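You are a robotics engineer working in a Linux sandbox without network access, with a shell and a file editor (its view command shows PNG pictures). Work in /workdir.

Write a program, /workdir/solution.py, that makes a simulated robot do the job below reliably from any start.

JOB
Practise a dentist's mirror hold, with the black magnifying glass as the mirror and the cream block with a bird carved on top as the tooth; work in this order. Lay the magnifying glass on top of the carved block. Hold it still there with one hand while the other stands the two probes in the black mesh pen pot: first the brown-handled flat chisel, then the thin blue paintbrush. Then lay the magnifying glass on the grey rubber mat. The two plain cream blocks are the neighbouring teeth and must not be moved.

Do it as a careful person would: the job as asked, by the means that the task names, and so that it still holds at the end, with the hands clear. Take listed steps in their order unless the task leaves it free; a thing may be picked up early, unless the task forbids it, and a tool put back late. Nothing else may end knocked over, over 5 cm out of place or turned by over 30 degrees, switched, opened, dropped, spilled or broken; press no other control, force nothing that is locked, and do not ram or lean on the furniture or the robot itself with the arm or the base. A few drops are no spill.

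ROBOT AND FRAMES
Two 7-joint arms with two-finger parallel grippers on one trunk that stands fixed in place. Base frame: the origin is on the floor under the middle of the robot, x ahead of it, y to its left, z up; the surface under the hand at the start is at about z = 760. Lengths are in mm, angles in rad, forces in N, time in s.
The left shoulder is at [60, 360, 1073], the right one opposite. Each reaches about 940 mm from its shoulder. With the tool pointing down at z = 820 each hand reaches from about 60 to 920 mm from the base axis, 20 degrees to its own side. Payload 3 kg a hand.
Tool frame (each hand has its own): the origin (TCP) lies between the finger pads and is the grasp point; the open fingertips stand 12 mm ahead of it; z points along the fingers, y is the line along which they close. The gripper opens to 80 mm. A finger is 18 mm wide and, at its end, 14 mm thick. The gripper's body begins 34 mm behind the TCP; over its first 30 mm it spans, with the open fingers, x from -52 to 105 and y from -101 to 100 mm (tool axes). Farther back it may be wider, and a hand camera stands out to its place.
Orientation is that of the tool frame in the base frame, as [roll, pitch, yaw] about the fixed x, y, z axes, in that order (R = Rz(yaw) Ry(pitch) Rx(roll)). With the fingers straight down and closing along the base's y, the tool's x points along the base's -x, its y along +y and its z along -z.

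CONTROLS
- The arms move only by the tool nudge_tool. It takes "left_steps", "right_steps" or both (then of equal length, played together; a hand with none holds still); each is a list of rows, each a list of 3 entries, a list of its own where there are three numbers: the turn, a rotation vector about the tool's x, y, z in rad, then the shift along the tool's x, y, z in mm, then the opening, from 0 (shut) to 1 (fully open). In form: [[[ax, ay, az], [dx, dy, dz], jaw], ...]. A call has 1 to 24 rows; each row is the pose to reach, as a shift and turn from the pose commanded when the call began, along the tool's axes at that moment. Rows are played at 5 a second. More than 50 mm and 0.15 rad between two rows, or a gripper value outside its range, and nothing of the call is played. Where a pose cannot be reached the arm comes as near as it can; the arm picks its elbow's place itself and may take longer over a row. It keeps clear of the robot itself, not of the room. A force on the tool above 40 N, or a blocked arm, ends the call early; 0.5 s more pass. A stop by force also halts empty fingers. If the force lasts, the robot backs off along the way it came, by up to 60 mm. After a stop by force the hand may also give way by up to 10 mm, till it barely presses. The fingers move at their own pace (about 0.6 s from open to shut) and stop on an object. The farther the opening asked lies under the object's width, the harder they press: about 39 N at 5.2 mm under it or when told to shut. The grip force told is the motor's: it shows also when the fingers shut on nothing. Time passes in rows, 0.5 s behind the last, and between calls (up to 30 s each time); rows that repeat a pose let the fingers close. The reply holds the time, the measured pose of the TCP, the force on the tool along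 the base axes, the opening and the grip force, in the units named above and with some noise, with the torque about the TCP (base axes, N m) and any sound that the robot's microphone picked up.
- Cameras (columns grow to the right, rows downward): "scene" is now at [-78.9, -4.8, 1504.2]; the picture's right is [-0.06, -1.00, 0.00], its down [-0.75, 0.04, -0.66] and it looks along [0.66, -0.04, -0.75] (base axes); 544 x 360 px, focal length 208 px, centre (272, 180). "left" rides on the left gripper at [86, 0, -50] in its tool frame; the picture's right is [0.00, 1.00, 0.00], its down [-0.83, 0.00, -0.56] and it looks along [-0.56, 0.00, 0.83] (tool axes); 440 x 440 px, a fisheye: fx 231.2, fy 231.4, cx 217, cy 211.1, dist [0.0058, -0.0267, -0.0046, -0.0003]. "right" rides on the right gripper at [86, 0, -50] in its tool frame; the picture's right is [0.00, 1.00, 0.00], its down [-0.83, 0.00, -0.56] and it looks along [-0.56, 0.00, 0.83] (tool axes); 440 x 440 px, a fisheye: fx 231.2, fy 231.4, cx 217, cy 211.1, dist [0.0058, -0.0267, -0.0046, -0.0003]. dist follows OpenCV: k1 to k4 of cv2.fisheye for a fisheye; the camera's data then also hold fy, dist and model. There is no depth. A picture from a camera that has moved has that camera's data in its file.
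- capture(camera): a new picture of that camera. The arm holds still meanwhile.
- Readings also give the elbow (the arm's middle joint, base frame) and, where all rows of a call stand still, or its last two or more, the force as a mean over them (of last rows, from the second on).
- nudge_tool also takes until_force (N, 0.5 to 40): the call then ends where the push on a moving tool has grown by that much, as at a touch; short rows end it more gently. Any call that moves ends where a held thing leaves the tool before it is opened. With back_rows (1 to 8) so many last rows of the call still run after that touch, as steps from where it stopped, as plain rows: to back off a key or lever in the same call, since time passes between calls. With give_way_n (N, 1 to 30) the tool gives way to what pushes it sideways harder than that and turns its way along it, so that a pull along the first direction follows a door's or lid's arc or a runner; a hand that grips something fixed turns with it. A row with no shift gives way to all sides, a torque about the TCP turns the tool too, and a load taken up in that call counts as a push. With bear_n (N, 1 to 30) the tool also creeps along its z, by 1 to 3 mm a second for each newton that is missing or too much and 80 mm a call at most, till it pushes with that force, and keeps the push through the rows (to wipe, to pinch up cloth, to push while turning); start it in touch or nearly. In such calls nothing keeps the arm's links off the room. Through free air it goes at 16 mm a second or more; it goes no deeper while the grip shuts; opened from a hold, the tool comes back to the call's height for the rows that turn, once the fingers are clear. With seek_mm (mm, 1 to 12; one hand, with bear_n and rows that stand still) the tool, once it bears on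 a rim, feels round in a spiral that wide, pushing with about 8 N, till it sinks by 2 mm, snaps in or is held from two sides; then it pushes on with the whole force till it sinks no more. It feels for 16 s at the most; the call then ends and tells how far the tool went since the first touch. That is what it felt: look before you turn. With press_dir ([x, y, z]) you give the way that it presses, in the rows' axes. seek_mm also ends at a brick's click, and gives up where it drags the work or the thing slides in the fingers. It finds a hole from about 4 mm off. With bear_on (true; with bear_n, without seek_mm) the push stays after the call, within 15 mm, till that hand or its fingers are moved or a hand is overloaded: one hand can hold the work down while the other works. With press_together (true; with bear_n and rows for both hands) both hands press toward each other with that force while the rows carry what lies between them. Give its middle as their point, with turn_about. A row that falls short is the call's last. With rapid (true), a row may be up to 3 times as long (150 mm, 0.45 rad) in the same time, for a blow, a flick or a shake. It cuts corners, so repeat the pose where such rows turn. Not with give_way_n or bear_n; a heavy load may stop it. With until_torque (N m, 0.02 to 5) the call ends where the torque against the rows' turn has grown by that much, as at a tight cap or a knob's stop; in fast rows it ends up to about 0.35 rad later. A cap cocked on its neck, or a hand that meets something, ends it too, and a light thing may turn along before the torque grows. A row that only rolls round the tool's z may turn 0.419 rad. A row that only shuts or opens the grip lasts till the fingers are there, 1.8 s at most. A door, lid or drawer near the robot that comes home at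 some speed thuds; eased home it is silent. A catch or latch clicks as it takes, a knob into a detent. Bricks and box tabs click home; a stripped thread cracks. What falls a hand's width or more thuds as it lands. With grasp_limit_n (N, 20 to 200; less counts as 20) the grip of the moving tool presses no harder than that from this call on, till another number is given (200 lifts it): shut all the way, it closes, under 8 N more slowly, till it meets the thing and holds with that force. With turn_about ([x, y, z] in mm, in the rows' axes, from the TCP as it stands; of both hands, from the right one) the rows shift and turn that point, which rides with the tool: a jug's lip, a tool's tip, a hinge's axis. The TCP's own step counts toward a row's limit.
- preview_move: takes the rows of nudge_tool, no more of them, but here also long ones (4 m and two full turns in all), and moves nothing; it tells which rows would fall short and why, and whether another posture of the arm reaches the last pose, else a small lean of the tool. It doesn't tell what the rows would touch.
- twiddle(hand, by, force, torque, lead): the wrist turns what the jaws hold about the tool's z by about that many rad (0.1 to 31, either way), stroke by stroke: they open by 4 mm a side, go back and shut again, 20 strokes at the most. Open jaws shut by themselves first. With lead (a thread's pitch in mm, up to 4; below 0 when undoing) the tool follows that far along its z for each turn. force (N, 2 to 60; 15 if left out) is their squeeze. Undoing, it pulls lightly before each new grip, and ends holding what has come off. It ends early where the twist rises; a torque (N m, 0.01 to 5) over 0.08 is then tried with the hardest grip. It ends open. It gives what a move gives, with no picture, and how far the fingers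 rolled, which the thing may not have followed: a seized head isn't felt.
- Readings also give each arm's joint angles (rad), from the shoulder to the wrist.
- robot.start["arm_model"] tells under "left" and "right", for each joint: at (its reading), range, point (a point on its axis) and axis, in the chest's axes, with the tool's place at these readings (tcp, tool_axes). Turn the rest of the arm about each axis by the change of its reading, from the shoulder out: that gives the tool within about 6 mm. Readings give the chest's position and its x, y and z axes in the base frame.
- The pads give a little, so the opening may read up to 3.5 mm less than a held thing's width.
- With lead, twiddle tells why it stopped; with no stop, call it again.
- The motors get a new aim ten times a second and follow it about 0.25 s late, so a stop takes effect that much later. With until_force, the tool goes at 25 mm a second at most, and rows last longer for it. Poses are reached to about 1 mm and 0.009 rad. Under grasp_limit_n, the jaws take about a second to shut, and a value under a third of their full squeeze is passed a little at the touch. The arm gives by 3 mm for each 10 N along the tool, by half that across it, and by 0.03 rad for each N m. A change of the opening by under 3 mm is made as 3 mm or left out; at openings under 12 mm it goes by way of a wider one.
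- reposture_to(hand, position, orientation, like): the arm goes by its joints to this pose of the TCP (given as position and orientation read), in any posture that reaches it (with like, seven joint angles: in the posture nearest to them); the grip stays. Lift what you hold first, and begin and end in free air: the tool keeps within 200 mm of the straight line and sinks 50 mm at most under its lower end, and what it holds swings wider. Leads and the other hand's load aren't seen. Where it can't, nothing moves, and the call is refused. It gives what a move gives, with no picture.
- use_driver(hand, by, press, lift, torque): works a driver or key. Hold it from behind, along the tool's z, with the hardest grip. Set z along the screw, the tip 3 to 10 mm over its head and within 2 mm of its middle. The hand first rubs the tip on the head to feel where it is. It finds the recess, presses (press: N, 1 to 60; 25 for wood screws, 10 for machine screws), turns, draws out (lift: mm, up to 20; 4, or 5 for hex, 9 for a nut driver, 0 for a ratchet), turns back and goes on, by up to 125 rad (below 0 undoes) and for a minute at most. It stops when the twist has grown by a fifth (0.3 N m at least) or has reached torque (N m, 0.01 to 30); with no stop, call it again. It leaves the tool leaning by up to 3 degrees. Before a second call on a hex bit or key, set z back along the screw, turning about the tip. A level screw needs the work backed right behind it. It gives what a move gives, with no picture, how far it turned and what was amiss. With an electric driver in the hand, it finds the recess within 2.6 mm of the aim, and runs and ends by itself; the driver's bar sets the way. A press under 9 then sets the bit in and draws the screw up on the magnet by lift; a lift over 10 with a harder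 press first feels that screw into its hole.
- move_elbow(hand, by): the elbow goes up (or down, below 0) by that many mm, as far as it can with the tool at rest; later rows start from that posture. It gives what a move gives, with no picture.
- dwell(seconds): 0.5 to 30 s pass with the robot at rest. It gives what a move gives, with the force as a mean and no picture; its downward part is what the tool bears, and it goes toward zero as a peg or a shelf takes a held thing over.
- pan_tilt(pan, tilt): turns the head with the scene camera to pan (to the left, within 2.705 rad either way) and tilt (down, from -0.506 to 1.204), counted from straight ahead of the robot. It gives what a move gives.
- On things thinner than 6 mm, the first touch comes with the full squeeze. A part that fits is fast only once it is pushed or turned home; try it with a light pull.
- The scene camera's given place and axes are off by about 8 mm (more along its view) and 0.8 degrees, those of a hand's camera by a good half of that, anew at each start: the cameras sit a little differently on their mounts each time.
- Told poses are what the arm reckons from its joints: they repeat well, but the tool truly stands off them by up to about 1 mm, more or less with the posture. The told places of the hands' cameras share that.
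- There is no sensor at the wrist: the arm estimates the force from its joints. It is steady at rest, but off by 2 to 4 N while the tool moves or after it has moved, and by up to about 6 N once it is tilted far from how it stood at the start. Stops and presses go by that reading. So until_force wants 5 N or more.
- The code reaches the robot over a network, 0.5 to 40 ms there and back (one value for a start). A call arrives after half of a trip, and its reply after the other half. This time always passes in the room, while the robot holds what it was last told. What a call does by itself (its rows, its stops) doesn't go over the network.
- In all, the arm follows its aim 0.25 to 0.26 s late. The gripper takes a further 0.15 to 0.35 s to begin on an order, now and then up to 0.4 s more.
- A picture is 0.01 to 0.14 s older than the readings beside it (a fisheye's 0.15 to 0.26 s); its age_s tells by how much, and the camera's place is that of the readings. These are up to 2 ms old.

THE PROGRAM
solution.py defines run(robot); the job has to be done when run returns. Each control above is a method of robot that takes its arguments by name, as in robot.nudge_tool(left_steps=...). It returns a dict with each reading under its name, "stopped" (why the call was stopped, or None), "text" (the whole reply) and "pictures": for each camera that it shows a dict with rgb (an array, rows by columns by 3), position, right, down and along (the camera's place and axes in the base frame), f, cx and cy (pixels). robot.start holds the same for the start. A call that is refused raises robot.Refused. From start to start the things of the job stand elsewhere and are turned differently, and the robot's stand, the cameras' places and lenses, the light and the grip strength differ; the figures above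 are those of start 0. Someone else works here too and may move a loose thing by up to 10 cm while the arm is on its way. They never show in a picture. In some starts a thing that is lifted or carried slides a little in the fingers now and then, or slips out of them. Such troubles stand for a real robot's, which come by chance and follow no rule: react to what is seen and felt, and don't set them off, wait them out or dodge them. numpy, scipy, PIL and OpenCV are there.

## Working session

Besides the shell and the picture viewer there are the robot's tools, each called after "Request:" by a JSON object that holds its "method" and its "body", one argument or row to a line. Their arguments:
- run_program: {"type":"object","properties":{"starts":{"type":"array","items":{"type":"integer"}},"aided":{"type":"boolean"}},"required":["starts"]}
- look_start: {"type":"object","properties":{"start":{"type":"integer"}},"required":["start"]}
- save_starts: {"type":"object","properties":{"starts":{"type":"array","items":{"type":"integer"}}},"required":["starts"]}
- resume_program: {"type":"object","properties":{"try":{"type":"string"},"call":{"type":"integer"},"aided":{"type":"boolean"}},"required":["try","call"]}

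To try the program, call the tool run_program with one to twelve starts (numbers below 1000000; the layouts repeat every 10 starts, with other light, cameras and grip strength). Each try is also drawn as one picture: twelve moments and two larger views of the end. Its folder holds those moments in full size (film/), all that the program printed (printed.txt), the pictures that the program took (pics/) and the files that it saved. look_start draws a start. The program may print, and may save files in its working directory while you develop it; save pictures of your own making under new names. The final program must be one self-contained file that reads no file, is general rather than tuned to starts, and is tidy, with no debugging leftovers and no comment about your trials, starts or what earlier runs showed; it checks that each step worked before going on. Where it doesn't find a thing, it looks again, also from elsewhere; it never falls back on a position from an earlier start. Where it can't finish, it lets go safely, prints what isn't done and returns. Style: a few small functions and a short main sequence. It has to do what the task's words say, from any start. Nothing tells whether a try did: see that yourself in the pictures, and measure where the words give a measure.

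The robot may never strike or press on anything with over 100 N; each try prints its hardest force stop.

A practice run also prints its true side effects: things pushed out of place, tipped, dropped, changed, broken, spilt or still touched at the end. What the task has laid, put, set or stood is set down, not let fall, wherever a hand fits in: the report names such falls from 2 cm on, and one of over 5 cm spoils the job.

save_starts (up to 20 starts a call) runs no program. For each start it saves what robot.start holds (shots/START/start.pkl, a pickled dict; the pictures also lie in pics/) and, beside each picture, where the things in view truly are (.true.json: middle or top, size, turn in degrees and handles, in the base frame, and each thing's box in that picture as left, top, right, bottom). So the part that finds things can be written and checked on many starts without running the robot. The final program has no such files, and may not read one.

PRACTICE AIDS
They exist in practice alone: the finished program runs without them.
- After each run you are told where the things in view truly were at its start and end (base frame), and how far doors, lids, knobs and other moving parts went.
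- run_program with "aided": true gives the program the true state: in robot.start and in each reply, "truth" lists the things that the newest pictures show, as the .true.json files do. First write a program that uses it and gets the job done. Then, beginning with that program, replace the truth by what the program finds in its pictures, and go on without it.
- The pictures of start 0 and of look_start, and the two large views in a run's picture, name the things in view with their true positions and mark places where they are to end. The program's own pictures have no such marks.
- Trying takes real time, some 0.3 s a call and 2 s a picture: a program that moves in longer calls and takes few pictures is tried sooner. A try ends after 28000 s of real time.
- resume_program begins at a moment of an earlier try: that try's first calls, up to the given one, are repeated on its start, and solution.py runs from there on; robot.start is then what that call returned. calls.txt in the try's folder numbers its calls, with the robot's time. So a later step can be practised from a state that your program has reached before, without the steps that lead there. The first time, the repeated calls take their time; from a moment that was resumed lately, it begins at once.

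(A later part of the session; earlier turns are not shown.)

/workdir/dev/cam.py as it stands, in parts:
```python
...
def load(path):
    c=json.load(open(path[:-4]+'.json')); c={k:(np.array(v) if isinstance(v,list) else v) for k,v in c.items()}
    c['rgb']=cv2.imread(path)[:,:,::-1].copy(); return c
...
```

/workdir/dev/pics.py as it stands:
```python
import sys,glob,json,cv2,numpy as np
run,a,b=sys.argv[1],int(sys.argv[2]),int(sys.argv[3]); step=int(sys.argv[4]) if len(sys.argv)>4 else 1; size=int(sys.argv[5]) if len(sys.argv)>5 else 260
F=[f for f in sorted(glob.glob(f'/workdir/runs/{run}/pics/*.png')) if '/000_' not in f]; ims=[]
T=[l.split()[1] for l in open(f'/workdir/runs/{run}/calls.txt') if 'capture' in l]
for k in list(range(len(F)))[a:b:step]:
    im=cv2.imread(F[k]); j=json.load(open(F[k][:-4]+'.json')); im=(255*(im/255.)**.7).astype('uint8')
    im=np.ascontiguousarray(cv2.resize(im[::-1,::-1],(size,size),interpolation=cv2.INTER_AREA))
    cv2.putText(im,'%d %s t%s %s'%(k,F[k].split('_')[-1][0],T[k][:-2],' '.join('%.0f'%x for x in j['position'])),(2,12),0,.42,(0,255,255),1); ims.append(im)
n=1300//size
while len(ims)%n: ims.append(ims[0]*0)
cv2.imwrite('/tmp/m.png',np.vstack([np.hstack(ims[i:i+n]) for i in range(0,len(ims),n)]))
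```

View /workdir/runs/043_start174/film.png

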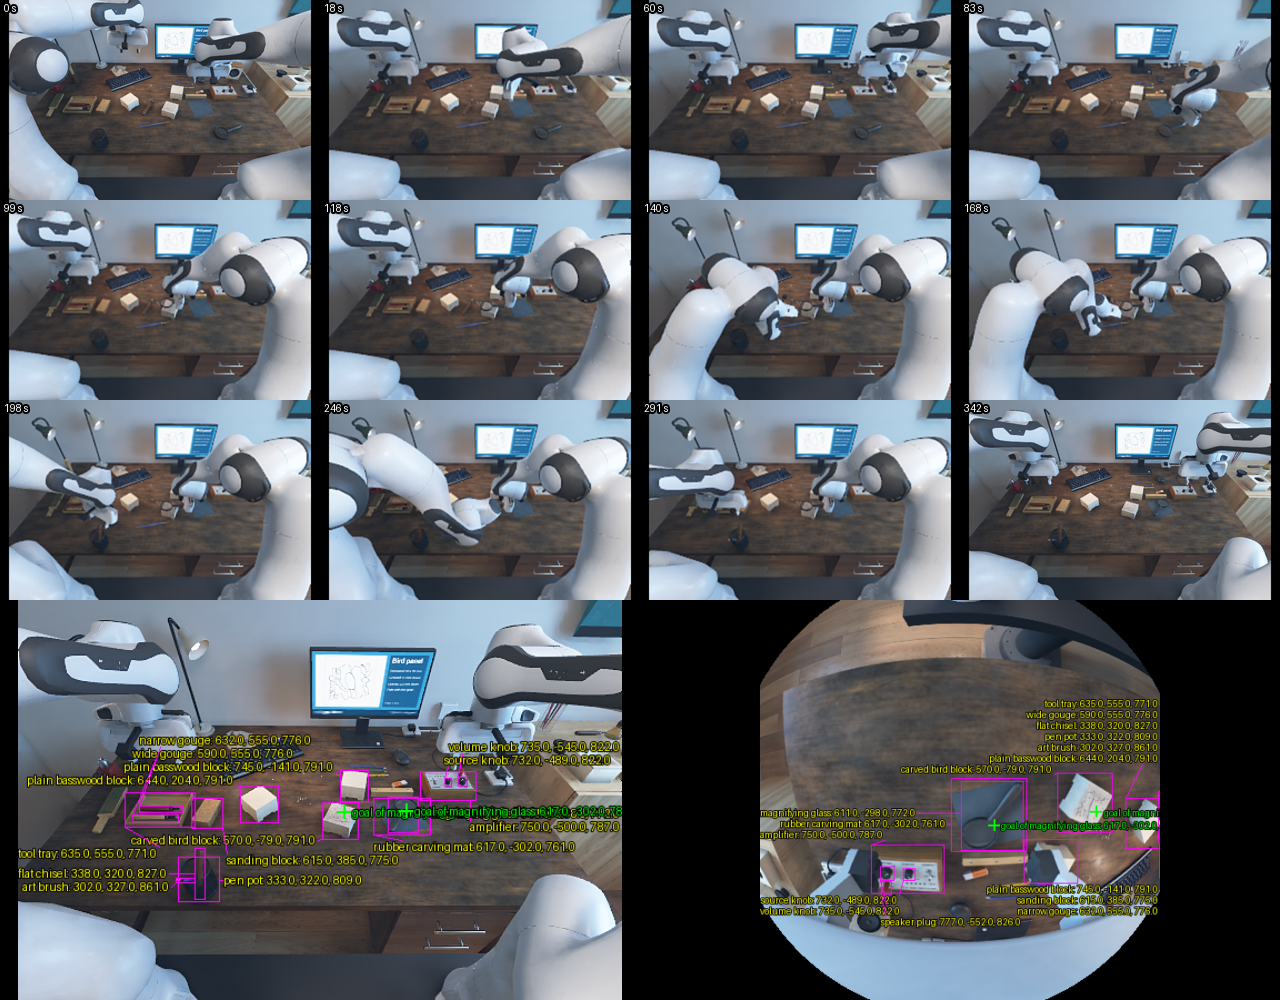

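```bash
cd /workdir && python dev/pics.py 043_start174 10 64 1 162 && cp /tmp/m.png /tmp/m174.png && python dev/pics.py 043_start170 10 69 1 162 && cp /tmp/m.png /tmp/m170.png; python - <<'E'
import glob,json
for r in sorted(glob.glob('/workdir/runs/043_*')):
    F=[f for f in sorted(glob.glob(r+'/pics/*.json')) if '/000_' not in f and 'true' not in f]
    print(r[-3:], ' '.join('%d%s%d'%(k,f.split('_')[-1][0],json.load(open(f))['position'][2]) for k,f in enumerate(F) if k>=10))
E
```

```text
170 10r968 11r904 12r999 13r999 14r960 15r897 16r863 17r999 18r999 19r960 20r896 21r862 22r916 23r985 24r886 25r999 26r1000 27r913 28r848 29r814 30r870 31r915 32r901 33r999 34r999 35r912 36r910 37r876 38l934 39l871 40l837 41l1000 42l1000 43l934 44l871 45l836 46l891 47l940 48l924 49l874 50l999 51l1024 52l967 53l904 54l870 55l923 56l1051 57l1000 58l949 59l1107 60l1102 61r912 62r910 63r876 64r889 65r914 66r842 67r999 68r999
171 10r941 11r879 12r844 13r898 14r942 15r929 16r999 17r999 18r912 19r910 20r875 21l961 22l898 23l864 24l1000 25l1000 26l950 27l886 28l853 29l906 30l951 31l934 32l884 33l1012 34l1023 35l1000 36l999 37l969 38l904 39l871 40l925 41l1046 42l1005 43l954 44l1104 45l1104 46r912 47r911 48r876 49r889 50r914 51r842 52r999 53r998
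172 10r943 11r878 12r846 13r898 14r943 15r929 16r999 17r1000 18r912 19r910 20r875 21l962 22l898 23l999 24l1001 25l949 26l886 27l852 28l906 29l962 30l935 31l883 32l1000 33l1080 34l960 35l897 36l863 37l917 38l1005 39l977 40l928 41l1080 42l1092 43r913 44r909 45r876 46r890 47r915 48r843 49r1000 50r999
173 10r911 11r848 12r815 13r869 14r915 15r900 16r1000 17r999 18r912 19r910 20r876 21l961 22l898 23l864 24l918 25l978 26l954 27l905 28l1024 29l1024 30l968 31l905 32l871 33l925 34l1076 35l1000 36l950 37l1080 38l1091 39r911 40r910 41r876 42r889 43r914 44r842 45r999 46r999
174 10r912 11r848 12r1000 13r999 14r912 15r849 16r814 17r869 18r913 19r900 20r999 21r1000 22r912 23r910 24r876 25l969 26l905 27l872 28l1000 29l1000 30l961 31l898 32l865 33l917 34l988 35l954 36l905 37l1000 38l1080 39l935 40l871 41l837 42l891 43l935 44l861 45l1000 46l1000 47l969 48l904 49l870 50l924 51l1065 52l1000 53l950 54l1079 55l1080 56r913 57r910 58r877 59r890 60r914 61r842 62r1001 63r998
175 10r912 11r849 12r815 13r868 14r914 15r879 16r999 17r999 18r912 19r910 20r876 21l961 22l899 23l864 24l918 25l976 26l964 27l915 28l1012 29l1012 30l969 31l904 32l871 33l924 34l1000 35l1000 36l968 37l905 38l871 39l924 40l1076 41l1000 42l950 43l1092 44l1104 45r912 46r910 47r876 48r890 49r915 50r830 51r999 52r1000
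176 10r912 11r848 12r815 13r869 14r914 15r900 16r1000 17r998 18r913 19r910 20r876 21l949 22l885 23l852 24l905 25l968 26l940 27l891 28l1023 29l1079 30l948 31l885 32l850 33l905 34l990 35l962 36l912 37l1079 38l1103 39r912 40r909 41r876 42r890 43r915 44r842 45r999 46r999
177 10r942 11r878 12r1000 13r998 14r926 15r863 16r829 17r883 18r928 19r914 20r999 21r999 22r912 23r909 24r876 25l961 26l898 27l865 28l918 29l963 30l948 31l898 32l1023 33l1024 34l961 35l897 36l863 37l917 38l1029 39l976 40l927 41l1080 42l1092 43r912 44r910 45r875 46r890 47r915 48r843 49r1000 50r1000
178 10r941 11r879 12r845 13r898 14r943 15r928 16r999 17r999 18r912 19r910 20r876 21l961 22l899 23l1000 24l1000 25l949 26l886 27l853 28l906 29l950 30l934 31l884 32l1023 33l1025 34l967 35l904 36l870 37l925 38l1023 39l983 40l932 41l1080 42l1092 43r912 44r910 45r876 46r889 47r915 48r843 49r1000 50r999
179 10r912 11r849 12r815 13r869 14r913 15r899 16r999 17r1000 18r913 19r909 20r875 21l961 22l898 23l864 24l918 25l978 26l949 27l899 28l1000 29l1080 30l968 31l905 32l871 33l924 34l1016 35l988 36l937 37l1080 38l1104 39r912 40r909 41r876 42r890 43r914 44r842 45r1000 46r999
```

View /tmp/m174.png

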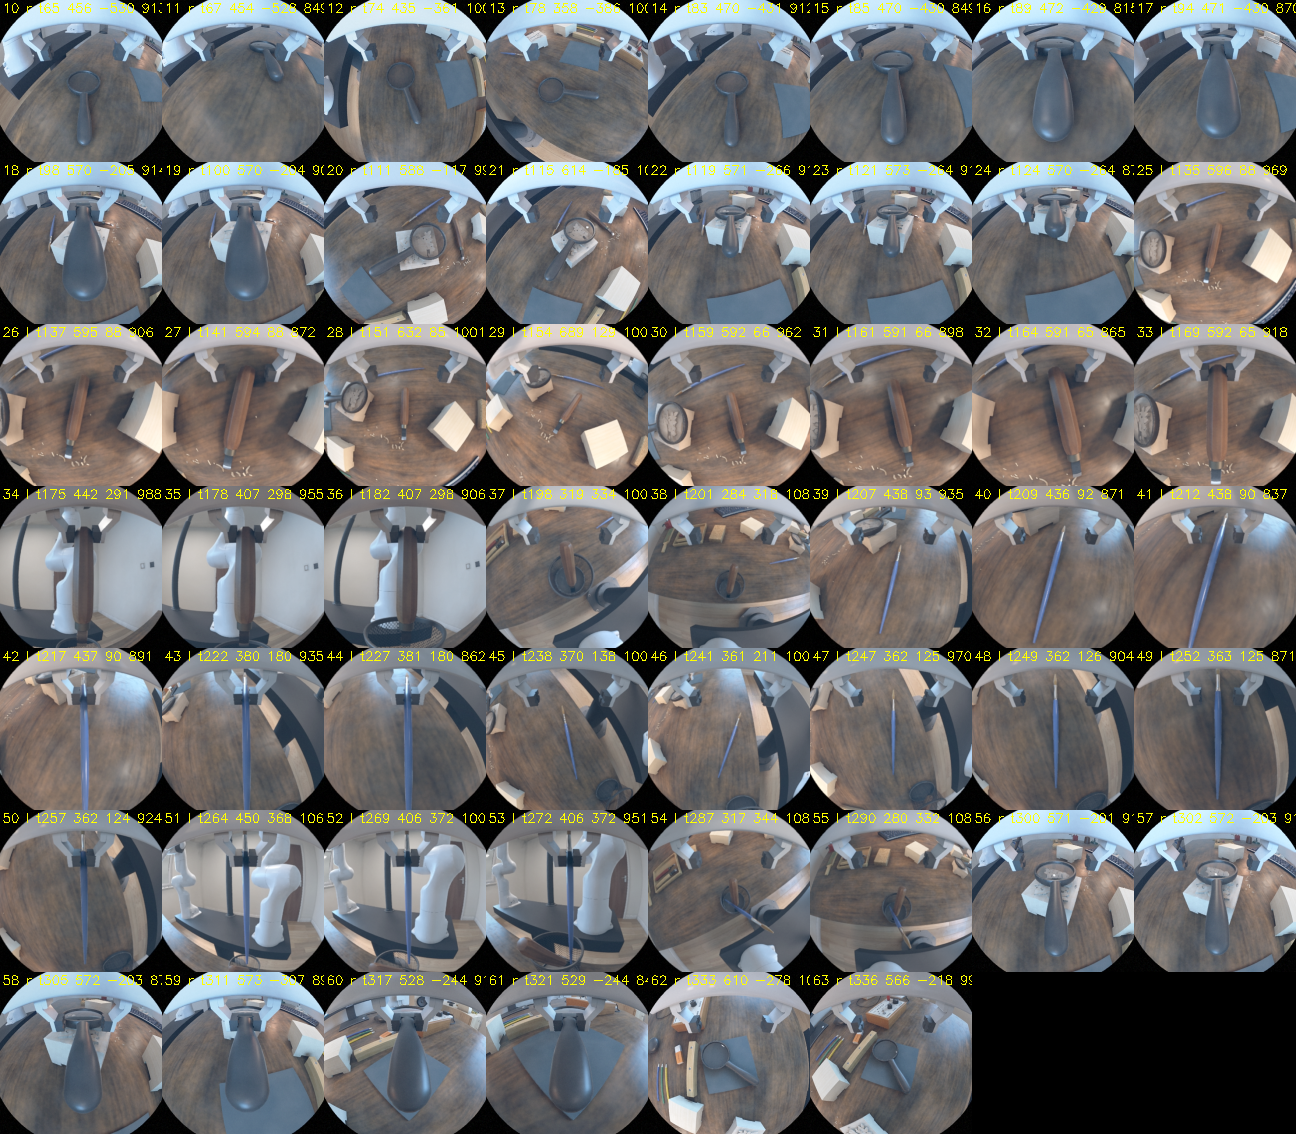

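View /tmp/m170.png

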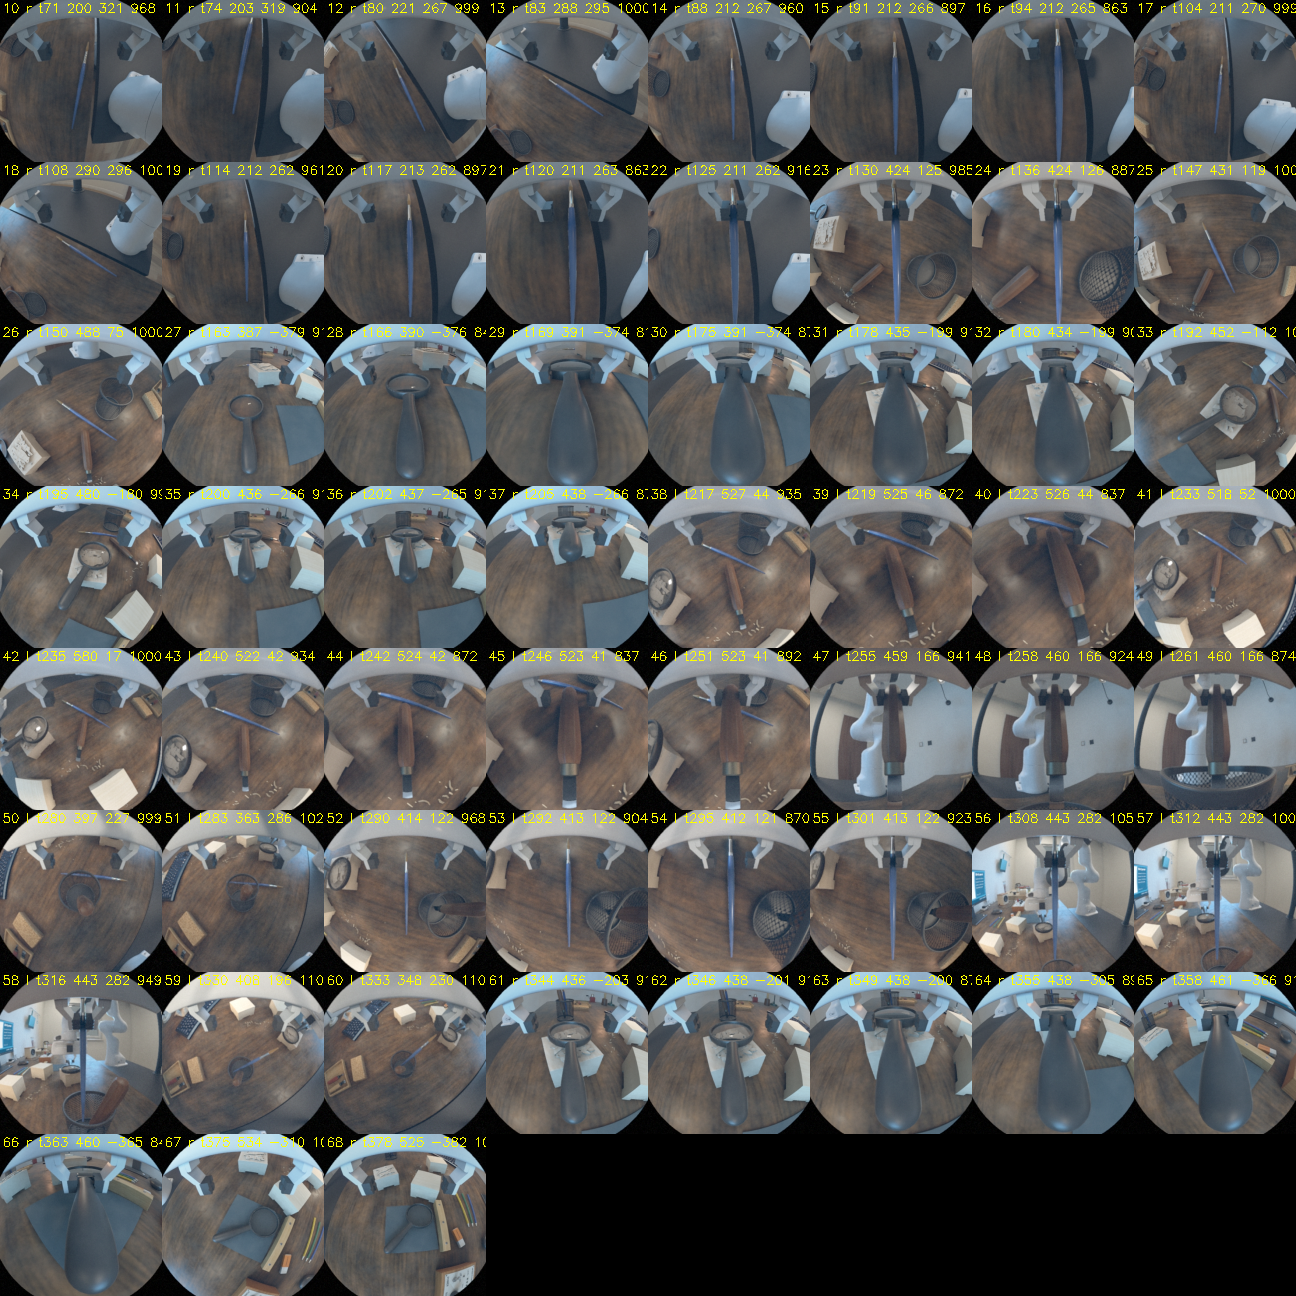

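```bash
cd /workdir && cat dev/p_motion.py | sed -n 1,400p | grep -n "Dropped" ; python - <<'E'
def show(run,k0,k1):
    L=[l.rstrip() for l in open(f'/workdir/runs/{run}/calls.txt')]
    C=[i for i,l in enumerate(L) if 'capture' in l]
    print(run,k0,k1,' | '.join(l.replace(' s ',' ').replace('nudge_tool','N').replace('preview_move','P') for l in L[C[k0]:C[k1]+1]))
show('043_start173',23,24)
show('043_start173',32,33)
show('043_start174',27,28)
show('043_start170',16,17)
show('043_start170',40,41)
show('043_start171',23,24)
show('043_start175',33,34)
show('043_start175',32,33)
E
sed -n '/^class Arm/,$p' dev/p_motion.py
```

```text
31:class Dropped(Failed):
211:            raise Dropped(f"the {self.holds} slipped from the fingers")
043_start173 23 24 91 125.5 capture | 92 127.1 N | 93 128.9 N | 94 130.2 N | 95 131.2 dwell | 96 131.2 capture
043_start173 32 33 130 173.3 capture | 131 174.9 N | 132 176.4 N | 133 177.7 N | 134 178.7 dwell | 135 178.7 capture
043_start174 27 28 108 141.0 capture | 109 142.6 N | 110 143.9 N | 111 145.3 N | 112 146.8 N | 113 147.2 P | 114 149.0 N | 115 150.3 N | 116 151.3 dwell | 117 151.3 capture
043_start170 16 17 72 94.4 capture | 73 96.0 N | 74 97.3 N | 75 98.8 N | 76 100.2 N | 77 100.5 P | 78 100.6 P | 79 100.7 P | 80 100.7 P | 81 100.8 P | 82 100.8 P | 83 100.9 P | 84 101.0 P | 85 101.0 P | 86 101.0 P | 87 101.1 P | 88 102.3 N | 89 103.6 N | 90 104.6 dwell | 91 104.7 capture
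043_start170 40 41 194 223.1 capture | 195 224.5 N | 196 225.8 N | 197 227.1 N | 198 228.6 N | 199 229.0 P | 200 230.5 N | 201 232.0 N | 202 233.1 dwell | 203 233.1 capture
043_start171 23 24 93 125.0 capture | 94 126.5 N | 95 128.0 N | 96 129.4 N | 97 130.9 N | 98 131.3 P | 99 132.4 N | 100 133.8 N | 101 134.8 dwell | 102 134.8 capture
043_start175 33 34 135 182.8 capture | 136 184.0 P | 137 188.6 N | 138 190.2 N | 139 190.5 P | 140 193.0 N | 141 194.4 N | 142 195.4 dwell | 143 195.4 capture
043_start175 32 33 130 177.5 capture | 131 179.2 N | 132 180.5 N | 133 181.8 N | 134 182.8 dwell | 135 182.8 capture
class Arm:
    """One arm: its readings, its kinematics and its moves."""

    def __init__(self, robot, side, readings):
        self.robot, self.side, self.sign = robot, side, 1 if side == "left" else -1
        self.reply, self.opening, self.mount, self.cast = readings, 80, np.eye(4), 0
        self.holds, self.held = None, None
        model = robot.start["arm_model"][side]
        chest = frame(robot.start["chest position"], np.array(robot.start["chest axes"]).T)
        self.at, self.limits = np.array(model["at"]), np.array(model["range"])
        self.points = place(chest, model["point"])
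        self.axes = np.array(model["axis"]) @ chest[:3, :3].T
        self.axes /= np.linalg.norm(self.axes, axis=1, keepdims=True)
        self.tool = chest @ frame(model["tcp"], Rotation.from_matrix(np.array(model["tool_axes"]).T).as_matrix())

    def read(self, name):
        return np.array(self.reply[f"{self.side}_{name}"], float)

    @property
    def pose(self):
        return frame(self.read("position"), Rotation.from_euler("xyz", self.read("orientation")).as_matrix())

    def body(self, opening):
        """Points on the hand and on what it holds, in the tool frame; the slim brush counts as a line."""
        scale = (1, 0, 0) if self.holds == "brush" else 1
        held = [place(self.held, SHAPES[self.holds] * scale)] if self.holds else []
        return np.vstack([PALM, *fingers(opening), *held])

    def forward(self, joints):
        """Tool poses, joint points and joint axes for rows of joint angles."""
        motion = np.tile(np.eye(4), (len(joints), 1, 1))
        points, axes = [], []
        for point, axis, angle in zip(self.points, self.axes, (joints - self.at).T):
            points.append(motion[:, :3, :3] @ point + motion[:, :3, 3])
            axes.append(motion[:, :3, :3] @ axis)
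            step = np.tile(np.eye(4), (len(joints), 1, 1))
            step[:, :3, :3] = Rotation.from_rotvec(angle[:, None] * axis).as_matrix()
            step[:, :3, 3] = point - step[:, :3, :3] @ point
            motion = motion @ step
        return motion @ self.tool, np.stack(points, 1), np.stack(axes, 1)

    def solve(self, goals, joints):
        """Elbow-up joint angles for the goals, and how strained each posture is (inf: out of reach)."""
        low, high = self.limits.T
        for turn in range(60):
            poses, points, axes = self.forward(joints)
            twist = Rotation.from_matrix(goals[:, :3, :3] @ poses[:, :3, :3].transpose(0, 2, 1)).as_rotvec()
            miss = np.hstack([(goals[:, :3, 3] - poses[:, :3, 3]) / 400, twist])
            jacobian = np.concatenate([np.cross(axes, poses[:, None, :3, 3] - points) / 400, axes], 2)
            inverse = jacobian @ np.linalg.inv(jacobian.transpose(0, 2, 1) @ jacobian + 1e-3 * np.eye(6))
            crowding = np.maximum(low + 0.35 - joints, 0) - np.maximum(joints - high + 0.35, 0)
            ease = (crowding - joints * [0, 0, 0.15, 0, 0, 0, 0]) * (turn < 52)
            step = ease + np.einsum("nij,nj->ni", inverse, miss - np.einsum("nij,ni->nj", jacobian, ease))
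            joints = np.clip(joints + step / np.maximum(1, 3 * np.abs(step).max(1, keepdims=True)), low, high)
        strain = (30 * (crowding ** 2).sum(1) + (np.maximum(1250 - points[:, 3, 2], 0) / 100) ** 2
                  + 4 * np.maximum(np.abs(joints[:, 4]) - 1.5, 0))
        fits = (np.abs(miss).max(1) < 0.005) & (np.minimum(joints - low, high - joints).min(1) > 0.04)
        return joints, np.where(fits, strain, np.inf)

    def bones(self, joints):
        """Points along the forearm and the wrist."""
        poses, points, _ = self.forward(joints)
        chain = np.stack([points[:, 3], points[:, 4], *(poses[:, :3, 3] - d * poses[:, :3, 2] for d in (207, 120))], 1)
        return np.concatenate([chain[:, :-1] * (1 - k) + chain[:, 1:] * k for k in np.linspace(0, 1, 6)], 1)

    def postures(self, goals, hovers, other):
        """Up to three postures over each goal, one for each way of winding the wrist, and their costs."""
        bearing = -self.sign * np.arctan2(*(goals[0, :2, 3] - self.points[0, :2])[::-1])
        seeds = np.tile([[bearing, 0.3, 0, 2.5, 0, 0.9, roll] for roll in (-2.8, -0.8, 1.2)], (len(goals), 1))
        down, strain = self.solve(np.repeat(goals, 3, 0), seeds)
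        up, strain_up = self.solve(np.repeat(hovers, 3, 0), down)
        column = [[*self.points[0, :2], z] for z in np.arange(DESK, self.points[0, 2] + 40, 40)]
        bones = np.concatenate([self.bones(down), self.bones(up)], 1)
        room = np.minimum(cKDTree(other.bones(other.read("joint angles")[None])[0]).query(bones)[0] - 35,
                          cKDTree(column).query(bones)[0]).min(1)
        return up, (strain + strain_up + (np.maximum(200 - room, 0) / 30) ** 2 + np.abs(up - down).max(1) ** 2
                    + 0.15 * np.abs(up - self.read("joint angles")).sum(1))

    def sweep(self, joints):
        """The poses that the tool passes when the joints turn evenly to a posture."""
        start = self.solve(self.pose[None], self.read("joint angles")[None])[0][0]
        return self.forward(np.linspace(start, joints, 18))[0]

    def rows(self, poses):
        rows, last = [], np.zeros(3)
        for step in np.linalg.inv(self.pose) @ np.array(poses):
            turn = Rotation.from_matrix(step[:3, :3]).as_rotvec()
            if np.linalg.norm(turn - last) > np.pi:
                turn *= 1 - 2 * np.pi / np.linalg.norm(turn)
            rows.append([turn.tolist(), step[:3, 3].tolist(), self.opening / 80])
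            last = turn
        return {f"{self.side}_steps": rows}

    def can(self, poses):
        return "short" not in self.robot.preview_move(**self.rows(poses))["text"]

    def play(self, poses, **options):
        self.reply.update(self.robot.nudge_tool(**self.rows(poses), **options))
        if self.holds and self.read("gripper_width") < 2:
            raise Dropped(f"the {self.holds} slipped from the fingers")
        return not self.reply["stopped"] and "out of reach" not in self.reply["text"]

    def move(self, *poses, pace=36, **options):
        """Moves through the poses at `pace` mm a row; False where the move was stopped."""
        poses = np.array([self.pose, *poses])
        turns = Rotation.from_matrix(poses[:, :3, :3])
        legs = np.maximum(np.linalg.norm(np.diff(poses[:, :3, 3], axis=0), axis=1) / pace,
                          (turns[:-1].inv() * turns[1:]).magnitude() / 0.12)
        marks = np.cumsum([0, *(legs + 1e-3)])
        times = np.linspace(0, marks[-1], int(marks[-1]) + 2)[1:]
        path = [frame([np.interp(t, marks, axis) for axis in poses[:, :3, 3].T], turn)
                for t, turn in zip(times, Slerp(marks, turns)(times).as_matrix())]
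        return all(self.play(path[first:first + 24], **options) for first in range(0, len(path), 24))

    def lower(self, goal, pace=5):
        """Sinks gently to the goal and returns by how much a touch, felt twice, kept it higher."""
        if not self.move(goal, pace=pace, until_force=6) and self.pose[2, 3] > goal[2, 3] + 12:
            self.move(raised(self.pose, 6))
            self.move(goal, pace=2, until_force=7)
        return self.pose[2, 3] - goal[2, 3]

    def unwind(self):
        """Raises an arm whose wrist has flipped over and turns the wrist back in stages; False if it has not."""
        if abs(self.read("joint angles")[4]) < 1.6:
            return False
        self.move(raised(self.pose, max(0, DESK + 180 - self.pose[2, 3])))
        twist, bend, roll = self.read("joint angles")[4:]
        stages = np.linspace([*EASY[:4], twist, max(bend, -0.2), roll], EASY, 4)
        self.move(*self.sweep(stages[0]))
        for joints, pose in zip(stages[1:], self.forward(stages[1:])[0]):
            angles = Rotation.from_matrix(pose[:3, :3]).as_euler("xyz")
            with suppress(self.robot.Refused):
                if self.pose[2, 3] > DESK + 250:
                    self.reply.update(self.robot.reposture_to(hand=self.side, position=pose[:3, 3].tolist(),
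                                                              orientation=angles.tolist(), like=joints.tolist()))
        return True

    def grip(self, opening):
        self.opening, self.holds = opening, None
        self.play([self.pose] * 2)

    def let_go(self):
        self.grip(min(80, self.read("gripper_width") + 30))
        self.move(self.pose @ turned(0, 0, -25), self.pose @ turned(0, 0, -60), pace=20)
        self.grip(80)

    def picture(self):
        """A picture from the settled hand, and the parts of the hand that stand in it."""
        self.reply.update(self.robot.dwell(seconds=0.5))
        parts = [box((-22, 22), (y, y + 26), (-70, -35)) for y in range(-104, 104, 26)]
        parts += list(fingers(self.read("gripper_width")))
        return self.robot.capture(camera=self.side)["pictures"][self.side], [place(self.pose, part) for part in parts]
```

```bash
cd /workdir && python - <<'E'
import subprocess,cv2,numpy as np
R=[]
for run,a in (('043_start171',21),('043_start171',38),('043_start172',20),('043_start175',31),('043_start175',39),('043_start177',10),('043_start178',20)):
    subprocess.run(['python','dev/pics.py',run,str(a),str(a+8),'1','162'])
    im=cv2.imread('/tmp/m.png'); cv2.putText(im,run[-3:],(2,155),0,.6,(0,0,255),2); R.append(im)
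cv2.imwrite('/tmp/m2.png',np.vstack(R))
E
```

```text
(no output)
```

View /tmp/m2.png

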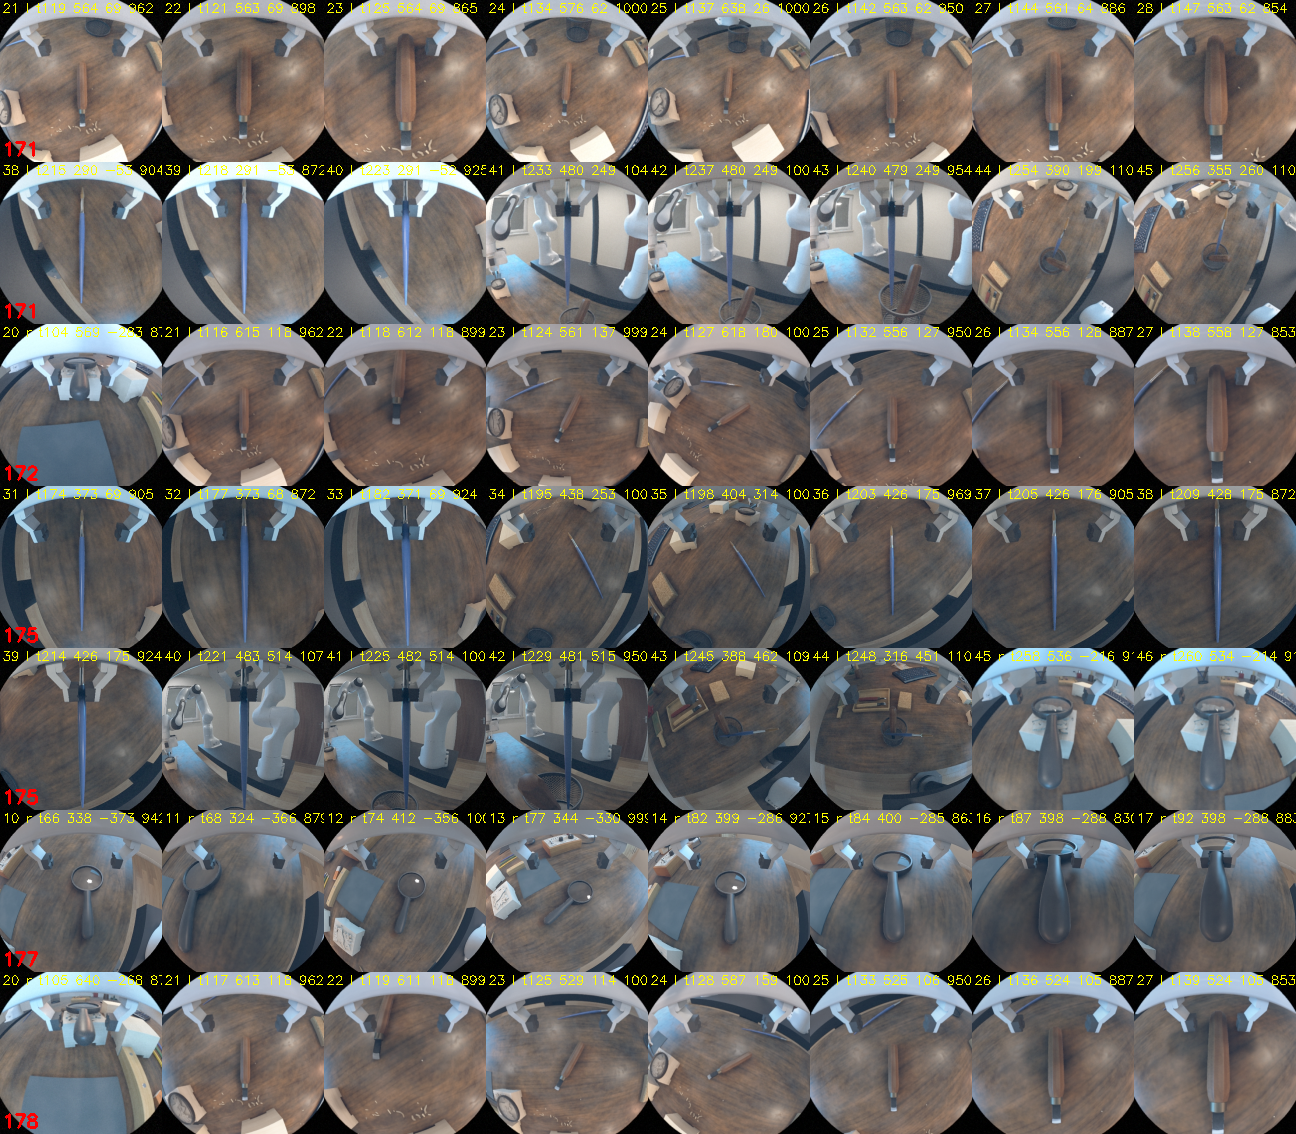

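```bash
cd /workdir && python - <<'E'
import glob,cv2,numpy as np
R=[]
for r in sorted(glob.glob('runs/043_*')):
    F=[f for f in sorted(glob.glob(r+'/pics/*.png')) if '/000_' not in f]
    L=[f for f in F if f.endswith('left.png')][-1]
    after=F[F.index(L)+1]
    row=[]
    for f in (L,after,F[-2]):
        im=(255*(cv2.imread(f)/255.)**.65).astype('uint8')[::-1,::-1][60:380,60:380]
        row.append(cv2.resize(np.ascontiguousarray(im),(215,215),interpolation=cv2.INTER_AREA))
    im=np.hstack(row); cv2.putText(im,r[-3:],(2,208),0,.7,(0,255,255),2); R.append(im)
cv2.imwrite('/tmp/m3.png',np.vstack([np.hstack(R[i:i+2]) for i in range(0,10,2)]))
E
cmp solution.py runs/043_start179/solution.py && echo same; python -m pyflakes solution.py 2>&1 | head; grep -n "#\|print(\|open(\|truth\|import " solution.py; head -12 solution.py; cat runs/043_start17*/printed.txt | sort | uniq -c
```

```text
same
python3.13: No module named pyflakes
5:from collections import namedtuple
6:from contextlib import suppress
7:from itertools import combinations, product
9:import cv2
10:import numpy as np
11:from scipy.optimize import least_squares
12:from scipy.spatial import cKDTree
13:from scipy.spatial.transform import Rotation, Slerp
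35:# Geometry
107:# Arms
266:# Pictures
357:# Finding things
359:# A paint is a colour, told against that of the desk, and how much a step in each of its three parts counts.
609:# The job
1008:            print(f"Stopped, as {trouble}. Not done:", "; ".join(text for text, _ in steps[index:]))
1010:    print("The job is done.")
"""Dentist's mirror hold: the right hand lays and holds the magnifying glass, the left stands the probes.

Lengths are in mm. A thing's pose is that of its middle, with x toward the lens, the blade or the bristles.
"""
from collections import namedtuple
from contextlib import suppress
from itertools import combinations, product

import cv2
import numpy as np
from scipy.optimize import least_squares
from scipy.spatial import cKDTree
     10 The job is done.
```

View /tmp/m3.png

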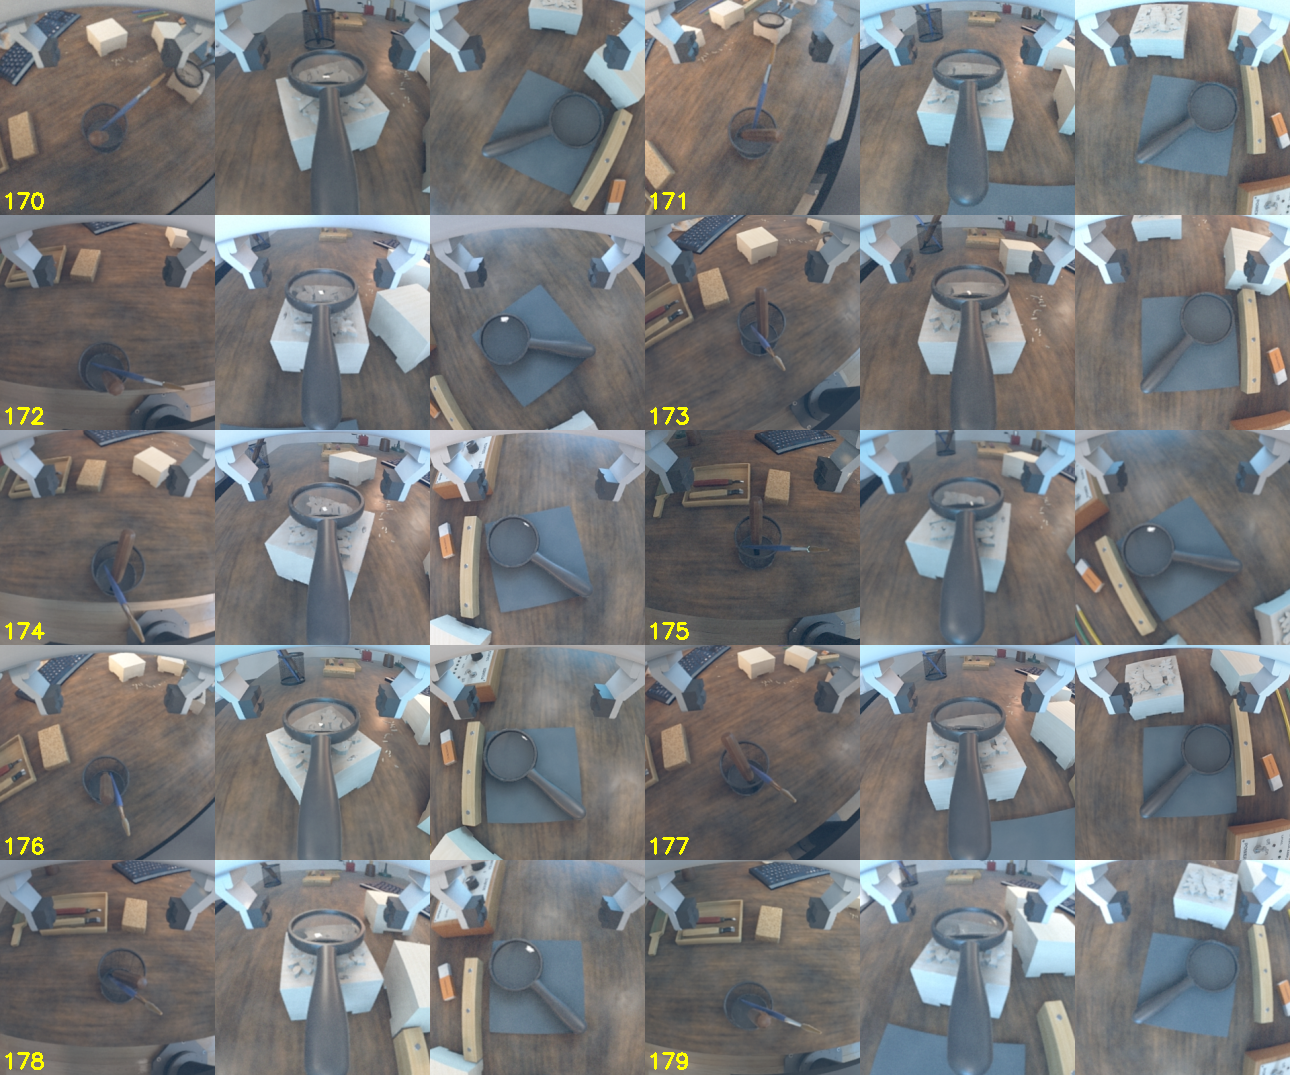

